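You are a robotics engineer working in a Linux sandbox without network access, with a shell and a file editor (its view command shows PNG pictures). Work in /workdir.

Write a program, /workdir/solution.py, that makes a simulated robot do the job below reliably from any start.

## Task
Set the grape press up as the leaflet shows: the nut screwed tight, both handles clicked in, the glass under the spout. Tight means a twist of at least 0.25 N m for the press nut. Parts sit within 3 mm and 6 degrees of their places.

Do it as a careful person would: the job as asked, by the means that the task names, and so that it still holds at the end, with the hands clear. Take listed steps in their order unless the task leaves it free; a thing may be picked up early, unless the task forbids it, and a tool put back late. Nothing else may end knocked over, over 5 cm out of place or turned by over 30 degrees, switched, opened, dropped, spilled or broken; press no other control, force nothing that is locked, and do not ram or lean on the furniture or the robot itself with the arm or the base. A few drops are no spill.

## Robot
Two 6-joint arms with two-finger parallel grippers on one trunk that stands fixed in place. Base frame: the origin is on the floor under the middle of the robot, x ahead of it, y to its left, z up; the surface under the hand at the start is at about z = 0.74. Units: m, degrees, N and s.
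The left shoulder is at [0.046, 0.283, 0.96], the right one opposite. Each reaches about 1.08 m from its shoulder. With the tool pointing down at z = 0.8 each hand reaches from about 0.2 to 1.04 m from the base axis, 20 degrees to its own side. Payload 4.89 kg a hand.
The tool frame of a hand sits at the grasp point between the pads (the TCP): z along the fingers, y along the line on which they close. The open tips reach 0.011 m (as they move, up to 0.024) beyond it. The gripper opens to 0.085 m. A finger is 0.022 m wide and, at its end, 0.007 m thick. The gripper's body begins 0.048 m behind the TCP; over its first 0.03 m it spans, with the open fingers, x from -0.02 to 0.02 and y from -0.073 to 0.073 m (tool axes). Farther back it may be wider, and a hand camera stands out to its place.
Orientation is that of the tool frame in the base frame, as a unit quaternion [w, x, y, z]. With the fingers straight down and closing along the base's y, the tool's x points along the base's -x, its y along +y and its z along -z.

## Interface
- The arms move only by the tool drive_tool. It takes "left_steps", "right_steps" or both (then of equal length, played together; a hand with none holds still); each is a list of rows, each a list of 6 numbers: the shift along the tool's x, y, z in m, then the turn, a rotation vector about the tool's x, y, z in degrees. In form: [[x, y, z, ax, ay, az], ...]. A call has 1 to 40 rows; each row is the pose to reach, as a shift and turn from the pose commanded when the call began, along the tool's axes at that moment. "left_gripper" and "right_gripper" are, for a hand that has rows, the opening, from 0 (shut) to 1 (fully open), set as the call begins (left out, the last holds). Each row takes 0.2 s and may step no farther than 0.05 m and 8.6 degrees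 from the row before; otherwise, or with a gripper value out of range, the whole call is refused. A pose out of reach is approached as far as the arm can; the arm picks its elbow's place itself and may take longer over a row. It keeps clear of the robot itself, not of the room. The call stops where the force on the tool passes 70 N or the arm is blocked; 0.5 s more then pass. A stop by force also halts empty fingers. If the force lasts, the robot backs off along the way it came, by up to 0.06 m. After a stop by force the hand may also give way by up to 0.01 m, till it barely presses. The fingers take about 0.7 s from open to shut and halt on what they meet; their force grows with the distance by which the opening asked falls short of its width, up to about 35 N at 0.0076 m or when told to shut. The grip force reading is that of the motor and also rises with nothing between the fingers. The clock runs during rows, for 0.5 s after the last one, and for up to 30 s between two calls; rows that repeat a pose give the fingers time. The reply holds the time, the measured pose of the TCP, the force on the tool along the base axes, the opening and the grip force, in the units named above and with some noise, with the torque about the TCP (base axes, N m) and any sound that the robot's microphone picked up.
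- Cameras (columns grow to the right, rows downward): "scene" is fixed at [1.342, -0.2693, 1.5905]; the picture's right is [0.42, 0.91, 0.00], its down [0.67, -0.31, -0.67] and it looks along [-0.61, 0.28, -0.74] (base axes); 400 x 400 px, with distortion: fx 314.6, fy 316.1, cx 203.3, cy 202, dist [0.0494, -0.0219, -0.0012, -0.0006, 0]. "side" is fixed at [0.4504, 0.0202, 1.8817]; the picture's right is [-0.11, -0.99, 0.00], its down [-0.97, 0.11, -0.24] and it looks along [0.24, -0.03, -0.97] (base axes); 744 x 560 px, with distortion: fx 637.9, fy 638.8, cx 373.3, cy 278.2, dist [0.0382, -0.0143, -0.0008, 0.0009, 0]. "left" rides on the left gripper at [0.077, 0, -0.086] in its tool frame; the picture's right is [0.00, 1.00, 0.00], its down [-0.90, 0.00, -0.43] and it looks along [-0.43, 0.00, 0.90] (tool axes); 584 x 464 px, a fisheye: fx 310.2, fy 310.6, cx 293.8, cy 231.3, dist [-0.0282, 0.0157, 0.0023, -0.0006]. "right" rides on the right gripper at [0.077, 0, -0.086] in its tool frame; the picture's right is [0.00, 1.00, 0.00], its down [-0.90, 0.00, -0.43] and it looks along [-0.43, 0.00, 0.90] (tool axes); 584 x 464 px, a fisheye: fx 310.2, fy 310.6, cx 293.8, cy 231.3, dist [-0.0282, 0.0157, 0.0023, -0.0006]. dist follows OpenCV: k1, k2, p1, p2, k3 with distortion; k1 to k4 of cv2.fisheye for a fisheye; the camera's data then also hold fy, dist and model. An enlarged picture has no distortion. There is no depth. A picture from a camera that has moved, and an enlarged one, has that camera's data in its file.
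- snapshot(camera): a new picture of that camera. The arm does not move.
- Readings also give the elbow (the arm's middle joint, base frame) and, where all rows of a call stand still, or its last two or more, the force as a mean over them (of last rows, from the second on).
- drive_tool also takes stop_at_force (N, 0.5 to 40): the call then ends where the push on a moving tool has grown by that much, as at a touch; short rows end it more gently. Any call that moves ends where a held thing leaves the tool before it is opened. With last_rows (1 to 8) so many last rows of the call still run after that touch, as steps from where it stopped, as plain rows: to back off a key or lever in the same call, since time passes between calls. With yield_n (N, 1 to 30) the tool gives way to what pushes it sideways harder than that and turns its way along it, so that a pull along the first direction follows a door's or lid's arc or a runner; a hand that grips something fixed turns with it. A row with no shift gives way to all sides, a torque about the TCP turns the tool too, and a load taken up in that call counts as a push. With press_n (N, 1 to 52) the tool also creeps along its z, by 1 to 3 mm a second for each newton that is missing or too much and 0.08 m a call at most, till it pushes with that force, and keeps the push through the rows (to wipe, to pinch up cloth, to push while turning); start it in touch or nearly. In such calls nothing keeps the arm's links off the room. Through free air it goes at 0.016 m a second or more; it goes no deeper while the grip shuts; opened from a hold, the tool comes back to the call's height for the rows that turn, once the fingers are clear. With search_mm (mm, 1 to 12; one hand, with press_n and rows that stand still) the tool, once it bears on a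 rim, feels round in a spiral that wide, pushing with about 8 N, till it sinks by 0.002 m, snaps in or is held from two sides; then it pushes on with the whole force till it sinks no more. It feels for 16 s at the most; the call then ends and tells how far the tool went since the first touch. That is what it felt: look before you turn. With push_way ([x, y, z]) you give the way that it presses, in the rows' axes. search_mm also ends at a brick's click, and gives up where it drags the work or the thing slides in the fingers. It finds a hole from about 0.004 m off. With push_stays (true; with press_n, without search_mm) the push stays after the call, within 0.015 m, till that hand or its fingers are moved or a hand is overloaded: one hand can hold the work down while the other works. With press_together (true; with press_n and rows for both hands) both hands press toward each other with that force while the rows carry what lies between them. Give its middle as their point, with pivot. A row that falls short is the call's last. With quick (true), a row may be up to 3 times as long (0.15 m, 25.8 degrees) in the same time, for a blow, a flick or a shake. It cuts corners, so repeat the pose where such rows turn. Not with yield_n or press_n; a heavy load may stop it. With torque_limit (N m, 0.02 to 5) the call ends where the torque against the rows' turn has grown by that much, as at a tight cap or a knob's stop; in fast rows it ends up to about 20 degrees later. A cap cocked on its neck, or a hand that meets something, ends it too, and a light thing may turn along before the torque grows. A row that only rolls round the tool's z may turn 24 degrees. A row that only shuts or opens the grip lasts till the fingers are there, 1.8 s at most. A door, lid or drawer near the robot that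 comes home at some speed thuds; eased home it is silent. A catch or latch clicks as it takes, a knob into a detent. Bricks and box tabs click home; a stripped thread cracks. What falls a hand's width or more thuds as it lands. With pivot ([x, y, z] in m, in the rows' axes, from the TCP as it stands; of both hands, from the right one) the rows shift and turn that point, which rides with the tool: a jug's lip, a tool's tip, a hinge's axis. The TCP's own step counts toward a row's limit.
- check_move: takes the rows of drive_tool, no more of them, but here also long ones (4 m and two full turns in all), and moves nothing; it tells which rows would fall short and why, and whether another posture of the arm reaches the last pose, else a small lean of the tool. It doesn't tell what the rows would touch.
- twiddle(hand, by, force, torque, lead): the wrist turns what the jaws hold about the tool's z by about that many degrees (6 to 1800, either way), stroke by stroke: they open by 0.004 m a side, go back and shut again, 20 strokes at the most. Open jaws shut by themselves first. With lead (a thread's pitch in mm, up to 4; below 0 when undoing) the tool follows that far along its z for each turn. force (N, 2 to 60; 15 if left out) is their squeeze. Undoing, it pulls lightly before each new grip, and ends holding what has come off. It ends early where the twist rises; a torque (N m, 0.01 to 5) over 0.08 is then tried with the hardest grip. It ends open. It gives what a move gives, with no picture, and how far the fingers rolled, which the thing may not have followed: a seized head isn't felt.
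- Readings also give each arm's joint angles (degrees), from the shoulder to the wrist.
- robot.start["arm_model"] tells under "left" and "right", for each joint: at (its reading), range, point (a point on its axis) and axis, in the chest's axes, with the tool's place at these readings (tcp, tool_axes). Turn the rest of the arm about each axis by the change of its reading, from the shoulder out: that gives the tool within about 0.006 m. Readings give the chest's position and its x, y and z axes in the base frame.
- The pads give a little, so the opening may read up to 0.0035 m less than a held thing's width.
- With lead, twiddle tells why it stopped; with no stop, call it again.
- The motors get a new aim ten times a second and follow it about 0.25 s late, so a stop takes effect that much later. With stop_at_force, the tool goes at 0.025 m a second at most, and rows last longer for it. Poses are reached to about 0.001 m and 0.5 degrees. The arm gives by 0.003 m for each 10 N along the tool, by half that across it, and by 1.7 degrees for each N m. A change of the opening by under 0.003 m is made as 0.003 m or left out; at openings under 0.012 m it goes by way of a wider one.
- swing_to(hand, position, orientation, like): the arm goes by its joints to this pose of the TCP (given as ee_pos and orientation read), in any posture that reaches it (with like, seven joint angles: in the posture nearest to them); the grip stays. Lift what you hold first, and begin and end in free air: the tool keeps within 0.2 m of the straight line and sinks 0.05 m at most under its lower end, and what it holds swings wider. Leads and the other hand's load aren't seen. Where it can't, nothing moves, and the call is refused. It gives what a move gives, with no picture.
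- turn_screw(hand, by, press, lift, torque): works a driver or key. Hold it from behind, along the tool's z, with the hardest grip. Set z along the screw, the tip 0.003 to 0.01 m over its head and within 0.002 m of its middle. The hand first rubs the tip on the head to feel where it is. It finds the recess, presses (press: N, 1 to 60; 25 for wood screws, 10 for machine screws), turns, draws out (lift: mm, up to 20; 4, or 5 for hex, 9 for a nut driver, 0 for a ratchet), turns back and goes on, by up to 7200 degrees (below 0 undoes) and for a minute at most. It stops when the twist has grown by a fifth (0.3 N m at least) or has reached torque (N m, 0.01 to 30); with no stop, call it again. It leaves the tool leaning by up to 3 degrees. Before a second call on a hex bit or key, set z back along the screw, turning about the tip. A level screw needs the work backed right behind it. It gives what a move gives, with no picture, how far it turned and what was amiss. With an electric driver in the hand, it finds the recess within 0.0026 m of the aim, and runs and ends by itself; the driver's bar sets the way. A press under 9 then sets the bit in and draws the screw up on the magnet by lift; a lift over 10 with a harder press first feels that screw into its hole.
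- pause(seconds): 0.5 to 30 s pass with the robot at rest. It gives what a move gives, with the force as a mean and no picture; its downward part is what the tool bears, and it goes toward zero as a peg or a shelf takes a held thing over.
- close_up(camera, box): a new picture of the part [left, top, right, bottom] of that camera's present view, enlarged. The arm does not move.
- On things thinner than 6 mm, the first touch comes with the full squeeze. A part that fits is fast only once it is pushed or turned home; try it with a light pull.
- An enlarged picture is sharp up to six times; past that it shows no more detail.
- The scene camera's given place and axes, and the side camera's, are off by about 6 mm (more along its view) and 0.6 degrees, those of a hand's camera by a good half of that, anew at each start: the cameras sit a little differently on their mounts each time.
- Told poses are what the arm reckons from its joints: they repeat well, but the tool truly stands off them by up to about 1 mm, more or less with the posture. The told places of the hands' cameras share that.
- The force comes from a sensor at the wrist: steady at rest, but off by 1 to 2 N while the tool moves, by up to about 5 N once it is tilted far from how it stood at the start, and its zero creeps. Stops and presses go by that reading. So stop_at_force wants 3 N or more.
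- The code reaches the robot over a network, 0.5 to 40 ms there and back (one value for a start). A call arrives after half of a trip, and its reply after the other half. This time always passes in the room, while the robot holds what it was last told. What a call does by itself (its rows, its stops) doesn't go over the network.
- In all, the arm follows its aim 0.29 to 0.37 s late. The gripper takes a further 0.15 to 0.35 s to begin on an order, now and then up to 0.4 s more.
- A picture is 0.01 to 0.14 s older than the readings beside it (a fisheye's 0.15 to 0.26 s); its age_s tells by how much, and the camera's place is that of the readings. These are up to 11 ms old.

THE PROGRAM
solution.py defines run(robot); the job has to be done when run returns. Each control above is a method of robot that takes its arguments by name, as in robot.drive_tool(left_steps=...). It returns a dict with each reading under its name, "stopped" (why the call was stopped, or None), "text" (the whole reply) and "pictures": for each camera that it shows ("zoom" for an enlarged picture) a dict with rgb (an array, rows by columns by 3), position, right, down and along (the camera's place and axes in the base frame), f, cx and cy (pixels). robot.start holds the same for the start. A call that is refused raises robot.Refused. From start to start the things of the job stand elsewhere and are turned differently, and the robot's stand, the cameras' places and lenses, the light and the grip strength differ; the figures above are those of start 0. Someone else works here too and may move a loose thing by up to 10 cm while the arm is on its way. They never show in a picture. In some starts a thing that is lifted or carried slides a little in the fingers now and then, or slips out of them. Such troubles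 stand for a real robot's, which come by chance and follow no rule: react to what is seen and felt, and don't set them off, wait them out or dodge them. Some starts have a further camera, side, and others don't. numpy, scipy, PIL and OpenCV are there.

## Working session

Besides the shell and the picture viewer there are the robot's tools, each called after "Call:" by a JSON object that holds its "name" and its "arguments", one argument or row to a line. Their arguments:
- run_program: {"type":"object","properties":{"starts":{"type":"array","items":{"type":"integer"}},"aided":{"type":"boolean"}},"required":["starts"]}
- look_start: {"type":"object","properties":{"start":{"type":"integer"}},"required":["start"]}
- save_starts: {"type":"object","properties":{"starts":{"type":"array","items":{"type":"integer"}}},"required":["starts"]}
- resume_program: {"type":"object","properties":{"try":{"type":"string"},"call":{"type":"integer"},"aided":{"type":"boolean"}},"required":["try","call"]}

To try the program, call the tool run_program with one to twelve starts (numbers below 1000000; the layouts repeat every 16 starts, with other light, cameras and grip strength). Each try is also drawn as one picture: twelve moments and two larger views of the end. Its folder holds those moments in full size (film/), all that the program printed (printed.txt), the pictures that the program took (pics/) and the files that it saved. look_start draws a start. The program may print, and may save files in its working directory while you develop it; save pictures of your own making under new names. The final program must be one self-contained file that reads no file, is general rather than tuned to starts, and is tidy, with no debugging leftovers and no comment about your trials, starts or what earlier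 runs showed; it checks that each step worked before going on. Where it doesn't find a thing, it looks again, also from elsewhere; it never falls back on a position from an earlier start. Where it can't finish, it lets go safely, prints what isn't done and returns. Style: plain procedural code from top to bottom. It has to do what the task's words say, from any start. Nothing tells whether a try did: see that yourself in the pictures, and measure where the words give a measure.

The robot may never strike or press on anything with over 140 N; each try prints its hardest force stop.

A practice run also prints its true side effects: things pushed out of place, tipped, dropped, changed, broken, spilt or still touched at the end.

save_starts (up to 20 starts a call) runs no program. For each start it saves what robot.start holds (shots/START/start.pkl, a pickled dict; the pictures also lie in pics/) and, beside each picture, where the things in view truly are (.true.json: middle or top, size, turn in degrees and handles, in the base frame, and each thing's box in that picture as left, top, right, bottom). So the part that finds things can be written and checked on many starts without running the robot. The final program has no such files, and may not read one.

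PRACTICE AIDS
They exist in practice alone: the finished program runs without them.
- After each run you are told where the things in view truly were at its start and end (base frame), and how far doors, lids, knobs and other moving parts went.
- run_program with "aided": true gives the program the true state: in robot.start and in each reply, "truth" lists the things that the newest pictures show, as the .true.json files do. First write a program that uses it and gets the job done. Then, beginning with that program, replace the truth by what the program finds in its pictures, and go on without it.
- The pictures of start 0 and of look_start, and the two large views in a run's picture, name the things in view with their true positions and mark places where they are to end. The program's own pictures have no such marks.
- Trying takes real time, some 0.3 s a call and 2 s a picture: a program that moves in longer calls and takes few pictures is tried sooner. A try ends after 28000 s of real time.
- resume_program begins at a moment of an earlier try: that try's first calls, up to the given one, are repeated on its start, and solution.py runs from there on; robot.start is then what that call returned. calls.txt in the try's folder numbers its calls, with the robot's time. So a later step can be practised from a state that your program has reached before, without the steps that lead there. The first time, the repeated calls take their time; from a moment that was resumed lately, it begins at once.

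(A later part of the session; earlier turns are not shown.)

View /workdir/v/a.png

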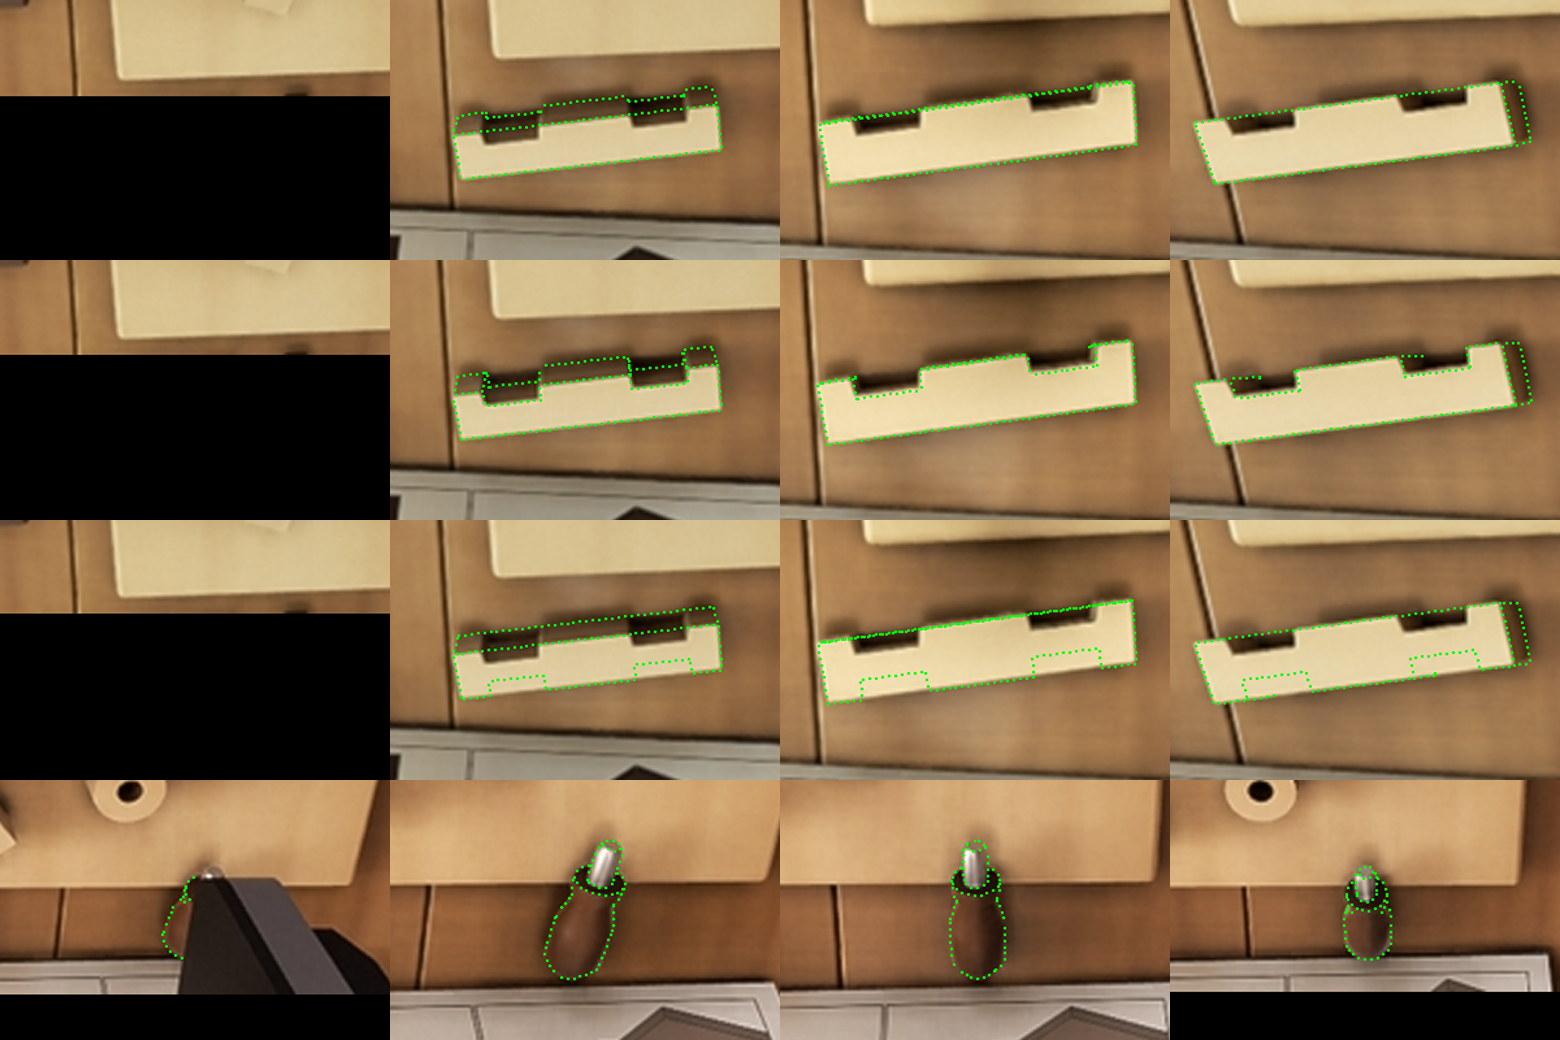

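```bash
cd /workdir && wc -l src/*.py && cat src/10_head.py src/20_mesh.py
```

```text
   80 src/10_head.py
  112 src/20_mesh.py
   68 src/30_parts.py
  162 src/40_fit.py
  150 src/45_search.py
  229 src/50_arm.py
  801 total
"""Set up the grape press as its leaflet shows.

Every part is known as a small mesh. Its pose is found by matching the mesh's edges with enlarged
pictures of the hand cameras, which are first calibrated on the press itself. Lengths are in metres,
except in the part drawings, which are in millimetres. A pose is a 4 x 4 matrix.
"""
from functools import cache
from itertools import product
from types import SimpleNamespace as Record

import cv2
import numpy as np
from scipy.spatial.transform import Rotation

MM = 0.001
UP = np.array([0.0, 0.0, 1.0])


# ---------------------------------------------------------------- poses

def turn(vector):
    """The rotation matrix of a rotation vector in degrees."""
    return Rotation.from_rotvec(np.array(vector, float), degrees=True).as_matrix()


def turn_vector(matrix):
    return Rotation.from_matrix(matrix).as_rotvec(degrees=True)


def frame(place=(0, 0, 0), axes=None):
    pose = np.eye(4)
    pose[:3, 3] = place
    if axes is not None:
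        pose[:3, :3] = axes
    return pose


def shift(x=0.0, y=0.0, z=0.0):
    return frame((x, y, z))


def spin(x=0.0, y=0.0, z=0.0):
    return frame(axes=turn((x, y, z)))


def inverse(pose):
    return frame(-pose[:3, :3].T @ pose[:3, 3], pose[:3, :3].T)


def apply(pose, points):
    return np.asarray(points) @ pose[:3, :3].T + pose[:3, 3]


def unit(vector):
    return vector / np.maximum(np.linalg.norm(vector, axis=-1, keepdims=True), 1e-12)


def angle_between(a, b):
    return float(np.degrees(np.arccos(np.clip(unit(a) @ unit(b), -1, 1))))


def heading(vector):
    return float(np.degrees(np.arctan2(vector[1], vector[0])))


def swing(a, b):
    """The smallest rotation that takes direction a to direction b."""
    return turn(unit(np.cross(a, b)) * angle_between(a, b))


def nudged(pose, step):
    """The pose shifted by step[:3] and turned about its own origin by step[3:] (radians)."""
    return frame(pose[:3, 3] + step[:3], turn(np.degrees(step[3:])) @ pose[:3, :3])


def difference(pose, start):
    """The step that nudges start into pose."""
    return np.r_[pose[:3, 3] - start[:3, 3], np.radians(turn_vector(pose[:3, :3] @ start[:3, :3].T))]


# ---------------------------------------------------------------- meshes

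def make_bulk(corners, pose, bore=None):
    """The box round these corners; with a bore, the upright ring round them."""
    low, high = corners.min(0), corners.max(0)
    return Record(pose=pose @ frame((low + high) / 2), half=(high - low) / 2, bore=bore)


def prism(outline, low, high, pose=np.eye(4)):
    """A counter-clockwise outline drawn out along z."""
    n = len(outline)
    corners = np.array([(x, y, z) for z in (low, high) for x, y in outline]) * MM
    faces = [list(range(n))[::-1], list(range(n, 2 * n))]
    faces += [[i, (i + 1) % n, (i + 1) % n + n, i + n] for i in range(n)]
    return apply(pose, corners), faces, make_bulk(corners, pose)


def cuboid(x0, x1, y0, y1, z0, z1, pose=np.eye(4)):
    (x0, x1), (y0, y1) = sorted((x0, x1)), sorted((y0, y1))
    return prism([(x0, y0), (x1, y0), (x1, y1), (x0, y1)], z0, z1, pose)


def strut(start, end, width, depth, pose=np.eye(4)):
    """A bar between two points (y, z), width wide along x."""
    along = np.r_[0, np.subtract(end, start)]
    axes = frame(np.r_[0, start] * MM, spin(x=np.degrees(np.arctan2(-along[1], along[2])))[:3, :3])
    return cuboid(-width / 2, width / 2, -depth / 2, depth / 2, 0, np.linalg.norm(along), pose @ axes)


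def lathe(profile, x=0.0, y=0.0, sides=24):
    """A counter-clockwise loop of (radius, height) turned about an upright axis."""
    angles = np.arange(sides) * 2 * np.pi / sides
    corners = np.array([(x + r * np.cos(a), y + r * np.sin(a), z) for r, z in profile for a in angles]) * MM
    faces = []
    for i in range(len(profile)):
        j = (i + 1) % len(profile)
        if profile[i][0] or profile[j][0]:
            faces += [[i * sides + k, i * sides + (k + 1) % sides, j * sides + (k + 1) % sides, j * sides + k]
                      for k in range(sides)]
    return corners, faces, make_bulk(corners, np.eye(4), min(r for r, _ in profile) * MM)


def tube(inner, outer, low, high, x=0.0, y=0.0, sides=24):
    return lathe([(inner, low), (outer, low), (outer, high), (inner, high)], x, y, sides)


def skin_points(ends, triangles, area):
    """Points a few millimetres apart along the edges and over the faces."""
    spacing = max(4 * MM, np.sqrt(area.sum() / 6000))
    lines = [np.linspace(a, b, int(np.linalg.norm(b - a) / spacing) + 2) for a, b in ends]
    chance = np.random.default_rng(0)
    which = chance.choice(len(area), int(area.sum() / spacing ** 2), p=area / area.sum())
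    faces = (chance.dirichlet((1, 1, 1), len(which))[:, :, None] * triangles[which]).sum(1)
    points = np.concatenate(lines + [faces])
    return points[np.unique(np.round(points / spacing * 1.5), axis=0, return_index=True)[1]]


def mesh(*solids, clear=False):
    """The edges (with the normals of their two faces), triangles, skin and bulks of some solids."""
    ends, normals, triangles = [], [], []
    for corners, faces, _ in solids:
        beside = {}
        for face in faces:
            loop = corners[face]
            after = np.roll(loop, -1, 0)
            normal = unit(np.cross(loop, after).sum(0))
            for a, b in zip(face, face[1:] + face[:1]):
                beside.setdefault((min(a, b), max(a, b)), []).append(normal)
            if len(face) == 4:
                triangles += [loop[[0, 1, 2]], loop[[0, 2, 3]]]
            else:
                triangles += [np.array([loop.mean(0), a, b]) for a, b in zip(loop, after)]
        for pair, both in beside.items():
            if len(both) == 2:
                ends.append(corners[list(pair)])
                normals.append(both)
    ends, normals, triangles = np.array(ends), np.array(normals), np.array(triangles)
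    area = np.linalg.norm(np.cross(triangles[:, 1] - triangles[:, 0], triangles[:, 2] - triangles[:, 0]), axis=1) / 2
    crease = (normals[:, 0] * normals[:, 1]).sum(1) < 0.6
    corners = np.unique(ends.reshape(-1, 3), axis=0)
    middle = (corners.min(0) + corners.max(0)) / 2
    return Record(ends=ends, normals=normals, crease=crease, triangles=triangles[area > 1e-9], clear=clear,
                  corners=corners, middle=middle, radius=np.linalg.norm(corners - middle, axis=1).max(),
                  skin=np.concatenate([corners, skin_points(ends[crease], triangles, area)]),
                  bulks=[bulk for _, _, bulk in solids])


def depth_outside(bulk, points):
    """The distance from a bulk of points given in its frame; below zero inside it."""
    beyond = np.abs(points) - bulk.half
    if bulk.bore is not None:
        radius = np.hypot(points[:, 0], points[:, 1])
        beyond[:, 0] = np.maximum(radius - bulk.half[0], bulk.bore - radius if bulk.bore else -1)
        beyond[:, 1] = -1
    outside = np.maximum(beyond, 0)
    return np.sqrt(np.einsum("ij,ij->i", outside, outside)) + np.minimum(np.maximum.reduce(beyond.T), 0)


def clearance(points, things, limit):
    """How near the points come to the things, told up to limit."""
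    low, high = points.min(0) - limit, points.max(0) + limit
    for thing in things:
        centre = apply(thing.pose, thing.model.middle)
        if np.linalg.norm(centre - np.clip(centre, low, high)) > thing.model.radius:
            continue
        local = apply(inverse(thing.pose), points)
        local = local[((local > thing.model.corners.min(0) - limit) & (local < thing.model.corners.max(0) + limit)).all(1)]
        for bulk in thing.model.bulks if len(local) else ():
            limit = min(limit, depth_outside(bulk, apply(inverse(bulk.pose), local)).min())
    return limit
```

```bash
cd /workdir && cat src/30_parts.py src/40_fit.py
```

```text
# ---------------------------------------------------------------- drawings

TABLE_HEIGHT = 0.74
BOARD_HEIGHT = 0.012
ALONG_Y = frame(axes=[[1, 0, 0], [0, 0, -1], [0, 1, 0]])
ALONG_X = frame(axes=[[0, 0, 1], [1, 0, 0], [0, 1, 0]])
BOTH = (1, -1)

BASE = cuboid(-100, 170, -95, 95, 0, 14)
TRAY = lathe([(0, 75.5), (86.9, 75.5), (86.9, 92), (82.8, 92), (82.8, 78.3), (0, 78.3)], sides=48)
SPOUT = prism([(-17.8, 74.6), (17.8, 74.6), (17.8, 92), (15.1, 92), (15.1, 78.3), (-15.1, 78.3), (-15.1, 92),
               (-17.8, 92)], 86, 111.7, ALONG_X)
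POSTS = [cuboid(x, x + 3.8, 10.7 * side, 17.8 * side, 78, 96) for x in (86.6, 94.6) for side in BOTH]
RIBS = [cuboid(48 * side, 58 * side, -2.9, 2.9, 120, 145.8) for side in BOTH]
SPINDLE = lathe([(0, 120), (5.95, 120), (5.95, 221), (4.3, 225.7), (0, 225.7)], sides=16)
GRAPES = tube(0, 59, 78, 120)
BASKET = tube(58, 66, 78, 146, sides=48)
STAVES = [cuboid(58.1, 65.7, -6.4, 6.4, 78, 145.8, spin(z=15 * k)) for k in range(24)]
HOOPS = [tube(65.9, 66.5, low, low + 11.5, sides=48) for low in (88.3, 124.4)]

TABLE = mesh(cuboid(-2000, 2000, -2000, 2000, -200, 0))
PRESS = mesh(BASE, TRAY, SPOUT, SPINDLE, GRAPES, BASKET, *RIBS, *POSTS, tube(0, 80, 14, 76))
FINE_PRESS = mesh(TRAY, SPOUT, SPINDLE, GRAPES, *RIBS, *POSTS, *STAVES, *HOOPS)
BOARD = mesh(cuboid(-145, 145, -130, 130, 0, 12))
LEAFLET = mesh(prism([(0, 5), (5, 3), (155, 263), (150, 265)], -210, 210, ALONG_Y))
STAND = mesh(tube(4.7, 13, 0, 16))
HOLDER = mesh(*[cuboid(2.2 * side, 10.2 * side, -18, 18, 0, 12) for side in BOTH])

GRATE = mesh(cuboid(-1.3, 1.3, -14, 14, 0, 20), cuboid(-2, 2, -8.5, 8.5, 20, 38))
HALF_BOARD = mesh(prism([(56.3 * np.cos(a), 56.3 * np.sin(a)) for a in np.linspace(0.076, np.pi - 0.076, 17)]
                        + [(-9, 4.3), (-4.9, 8.2), (4.9, 8.2), (9, 4.3)], 0, 12),
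                  cuboid(-39.5, 39.5, 18.2, 35.3, 12, 28))
BLOCK = mesh(prism([(-48, -9), (-37, -9), (-37, -3.2), (-16.5, -3.2), (-16.5, -9), (16.5, -9), (16.5, -3.2),
                    (37, -3.2), (37, -9), (48, -9), (48, 9), (-48, 9)], -9, 9, ALONG_Y))
PLATE = mesh(tube(7, 40, 0, 6, sides=32), tube(7, 16, 6, 20))
NUT = mesh(tube(6.4, 16, 0, 24), *[cuboid(15 * side, 40 * side, -4.7, 4.7, 7, 19) for side in BOTH],
           *[lathe([(4.5, 4), (9.5, 4), (9.5, 22), (6, 22), (4.5, 20)], 48 * side) for side in BOTH])
HANDLE = mesh(lathe([(0, -28), (2.8, -28), (4, -25.3), (4, -14), (8, -14), (8, -10), (6.6, -5.7), (9.5, 4), (9.5, 20),
                     (5, 26), (0, 26)]))
GLASS = mesh(lathe([(0, 0), (23, 0), (27, 52), (25, 52), (21, 5), (0, 5)], sides=32), clear=True)


def tip_reach(opening):
    """How far the finger tips stand beyond the TCP at this opening."""
    return np.sqrt(0.0575 ** 2 - (opening / 2 - 0.0057) ** 2) - 0.033


@cache
def gripper(opening):
    """The hand with its camera in the tool's frame, for an opening in whole millimetres."""
    gap, tip = opening / 2, tip_reach(opening * MM) / MM
    fingers = []
    for side in (np.eye(4), spin(z=180)):
        fingers += [cuboid(-11, 11, gap, gap + 7.5, tip - 37.5, tip, side),
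                    cuboid(-8, 8, gap + 7, gap + 13, tip - 40, tip - 6, side),
                    cuboid(-14, 14, gap + 2, gap + 32, tip - 52, tip - 38, side),
                    strut((gap + 25, tip - 46), (58, -78), 28, 20, side),
                    strut((gap + 7.5, tip - 42), (13, -80), 39, 12, side)]
    hand = mesh(*fingers, cuboid(-19.5, 19.5, -42, 42, -100, -48), tube(0, 38, -200, -98, sides=12),
                cuboid(-55, -30, -18, 18, -122, -82), cuboid(64, 101, -17, 17, -116, -78), cuboid(30, 80, -8, 8, -128, -100))
    hand.screens = mesh(*fingers).triangles
    return hand


def make_kind(name, model, count=1, rests=((0, 0, 0, 360),), leans=(), twins=(), least=0.5):
    """A sort of thing. A rest is a way of lying: turns about x and y, and the range of headings to try."""
    return Record(name=name, model=model, count=count, leans=leans, twins=twins, least=least,
                  rests=[(turn((x, y, 0)), first, last) for x, y, first, last in rests])
# ---------------------------------------------------------------- matching meshes with pictures

def camera_pose(picture):
    axes = np.array([picture["right"], picture["down"], picture["along"]]).T
    return frame(picture["position"], Rotation.from_matrix(axes).as_matrix())


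def make_view(picture):
    """An enlarged picture with its camera and its sharp colour gradients."""
    rgb = picture["rgb"].astype(np.float32)
    sharp = cv2.GaussianBlur(rgb, (0, 0), 0.9) - cv2.GaussianBlur(rgb, (0, 0), 3.5)
    dx = cv2.Sobel(sharp, cv2.CV_32F, 1, 0, scale=1 / 8)
    dy = cv2.Sobel(sharp, cv2.CV_32F, 0, 1, scale=1 / 8)
    grain = float(np.percentile(np.sqrt((dx ** 2 + dy ** 2).sum(2))[::3, ::3], 35))
    return Record(rgb=picture["rgb"], dx=dx, dy=dy, floor=0.35 + 1.6 * grain, camera=camera_pose(picture),
                  f=picture["f"], centre=np.array([picture["cx"], picture["cy"]]), screens=np.zeros((0, 3, 3)))


def project(view, points):
    local = apply(inverse(view.camera), points)
    return local[..., :2] / np.maximum(local[..., 2:], 1e-3) * view.f + view.centre


def rays(view, pixels):
    flat = (np.asarray(pixels, float) - view.centre) / view.f
    return np.concatenate([flat, np.ones(flat.shape[:-1] + (1,))], -1) @ view.camera[:3, :3].T


def on_level(view, pixels, height):
    """Where the rays through these pixels meet a level plane."""
    way, eye = rays(view, pixels), view.camera[:3, 3]
    return eye + way * (height - eye[2]) / np.minimum(way[..., 2:], -1e-3)


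def in_picture(view, pixels, margin=3):
    size = np.array(view.rgb.shape[1::-1])
    return ((pixels > margin) & (pixels < size - 1 - margin)).all(-1)


def hidden(eye, points, triangles, slack=0.7 * MM):
    """Which points lie behind one of the triangles, seen from the eye."""
    triangles = triangles - eye
    a, b, c = triangles[:, 0], triangles[:, 1], triangles[:, 2]
    volume = (a * np.cross(b, c)).sum(1)
    front = volume < -1e-12
    if not front.any() or not len(points):
        return np.zeros(len(points), bool)
    way = (points - eye).astype(np.float32)
    u, v, w = (way @ (np.cross(p[front], q[front]) / volume[front, None]).T.astype(np.float32)
               for p, q in ((b, c), (c, a), (a, b)))
    limit = 1 + slack / np.linalg.norm(way, axis=1, keepdims=True)
    return ((np.minimum(np.minimum(u, v), w) >= 0) & (u + v + w > limit)).any(1)


def edge_points(view, model, pose, count):
    """Evenly spread points on the model's visible edges, and their directions, in the model's frame."""
    eye = apply(inverse(pose), view.camera[:3, 3])
    sight = unit(eye - model.ends.mean(1))
    facing = (model.normals * sight[:, None]).sum(2) > 0
    shown = (facing[:, 0] != facing[:, 1]) | (model.crease & (facing[:, 0] | model.clear))
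    ends = model.ends[shown]
    pixels = project(view, apply(pose, ends))
    lengths = np.minimum(np.linalg.norm(pixels[:, 1] - pixels[:, 0], axis=1), 1000) + 1e-6
    total = np.cumsum(lengths)
    count = int(min(count, total[-1] / 2.5)) + 1
    marks = (np.arange(count) + 0.5) * total[-1] / count
    which = np.searchsorted(total, marks)
    along = ends[which, 1] - ends[which, 0]
    points = ends[which, 1] - along * ((total[which] - marks) / lengths[which])[:, None]
    keep = in_picture(view, project(view, apply(pose, points)))
    if not model.clear:
        keep[keep] = ~hidden(eye, points[keep], model.triangles)
    keep[keep] = ~hidden(view.camera[:3, 3], apply(pose, points[keep]), view.screens)
    return points[keep], unit(along[keep])


def edge_search(view, pose, points, directions, reach):
    """The picture's edges across each point: their offsets in pixels and strengths from 0 to 1."""
    pixels = project(view, apply(pose, points))
    tangent = unit(project(view, apply(pose, points + directions * 1e-4)) - pixels)
    normal = tangent[:, ::-1] * (1, -1)
    steps = np.arange(-reach - 1, reach + 2)
    line = pixels[:, None] + steps[None, :, None] * normal[:, None]
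    dx = dy = 0
    for slide in (-2.2, 0, 2.2):
        at = (line + slide * tangent[:, None]).astype(np.float32)
        dx = dx + cv2.remap(view.dx, at, None, cv2.INTER_LINEAR) / 3
        dy = dy + cv2.remap(view.dy, at, None, cv2.INTER_LINEAR) / 3
    nx, ny = normal.T.astype(np.float32)[:, :, None, None]
    across = np.sqrt(((dx * nx + dy * ny) ** 2).sum(2))
    askew = np.sqrt(((dx * ny - dy * nx) ** 2).sum(2))
    before, middle, after = across[:, :-2], across[:, 1:-1], across[:, 2:]
    around = cv2.dilate(across, np.ones((1, 9), np.uint8))[:, 1:-1]
    peak = (middle >= before) & (middle > after) & (middle > 0.25 * around)
    offsets = steps[1:-1] + np.clip(0.5 * (before - after) / np.minimum(before + after - 2 * middle, -1e-6), -0.5, 0.5)
    clean = np.maximum(middle - 1.5 * askew[:, 1:-1], 0)
    strength = peak * clean ** 2 / (clean ** 2 + view.floor ** 2) * np.sqrt(middle / (around + 1e-6))
    return pixels, normal, offsets, strength


def edge_pull(view, pose, points, found, blur):
    """How far, how surely and by what motion each point is drawn to the edges found near it."""
    pixels, normal, offsets, strength = found
    world = apply(pose, points)
    gap = offsets - ((project(view, world) - pixels) * normal).sum(1)[:, None]
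    share = strength * np.exp(-0.5 * (gap / blur) ** 2)
    total = share.sum(1)
    local = apply(inverse(view.camera), world)
    slope = np.c_[normal, -(normal * local[:, :2]).sum(1) / local[:, 2]] * view.f / local[:, 2:]
    push = slope @ view.camera[:3, :3].T
    by_pose = np.c_[push, np.cross(world - pose[:3, 3], push)]
    by_camera = -np.c_[slope, np.cross(local, slope)]
    return (share * gap).sum(1) / (total + 1e-9), total / (total + 0.25), np.c_[by_pose, by_camera]


def blur_stages(views, pose, reach):
    """Ever smaller blurs (in pixels), beginning with one that bridges an error of reach."""
    scale = sum(view.f / np.linalg.norm(view.camera[:3, 3] - pose[:3, 3]) for view in views) / max(len(views), 1)
    first = max(reach * scale * 0.6, 1.5)
    return np.geomspace(first, 1.0, int(np.ceil(np.log(first) / np.log(1.9))) + 1)


def fit_pose(views, model, start, reach, spread=(20, 20, 20, 30, 30, 30), count=260, calibrate=False):
    """The pose near start at which the model's edges lie on those of the views.

    spread tells how far start may be off along and about the frame's axes, in mm and degrees.
    With calibrate, the views' camera is moved on its mount as well.
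    """
    spread = np.r_[spread, (8, 8, 8, 1, 1, 1) if calibrate else np.full(6, 1e-4)]
    stiffness = 1 / (spread * np.tile([MM] * 3 + [np.radians(1)] * 3, 2)) ** 2
    pose = start
    for blur in blur_stages(views, start, reach):
        seen = []
        for view in views:
            points, directions = edge_points(view, model, pose, count)
            if len(points) > 5:
                seen.append((view, points, edge_search(view, pose, points, directions, int(2.5 * blur) + 3)))
        for _ in range(6):
            matrix, side = np.diag(stiffness), -stiffness * np.r_[difference(pose, start), np.zeros(6)]
            for view, points, found in seen:
                gap, weight, slopes = edge_pull(view, pose, points, found, blur)
                weighted = slopes.T * weight * 40 / (260 * blur ** 2)
                matrix, side = matrix + weighted @ slopes, side + weighted @ gap
            step = 1.3 * np.linalg.solve(matrix, side)
            pose = nudged(pose, step[:6])
            for view in views if calibrate else ():
                view.camera = view.camera @ nudged(np.eye(4), step[6:])
    return pose


def support(views, model, pose, count=300, slack=1.3):
    """The share of the model's visible edges that the views bear out."""
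    marks = []
    for view in views:
        points, directions = edge_points(view, model, pose, count)
        if len(points) > 5:
            _, _, offsets, strength = edge_search(view, pose, points, directions, 5)
            marks.append((strength * np.exp(-0.5 * (offsets / slack) ** 2)).max(1))
    marks = np.concatenate(marks + [np.zeros(0)])
    return float(marks.sum() / max(len(marks), 40))
```

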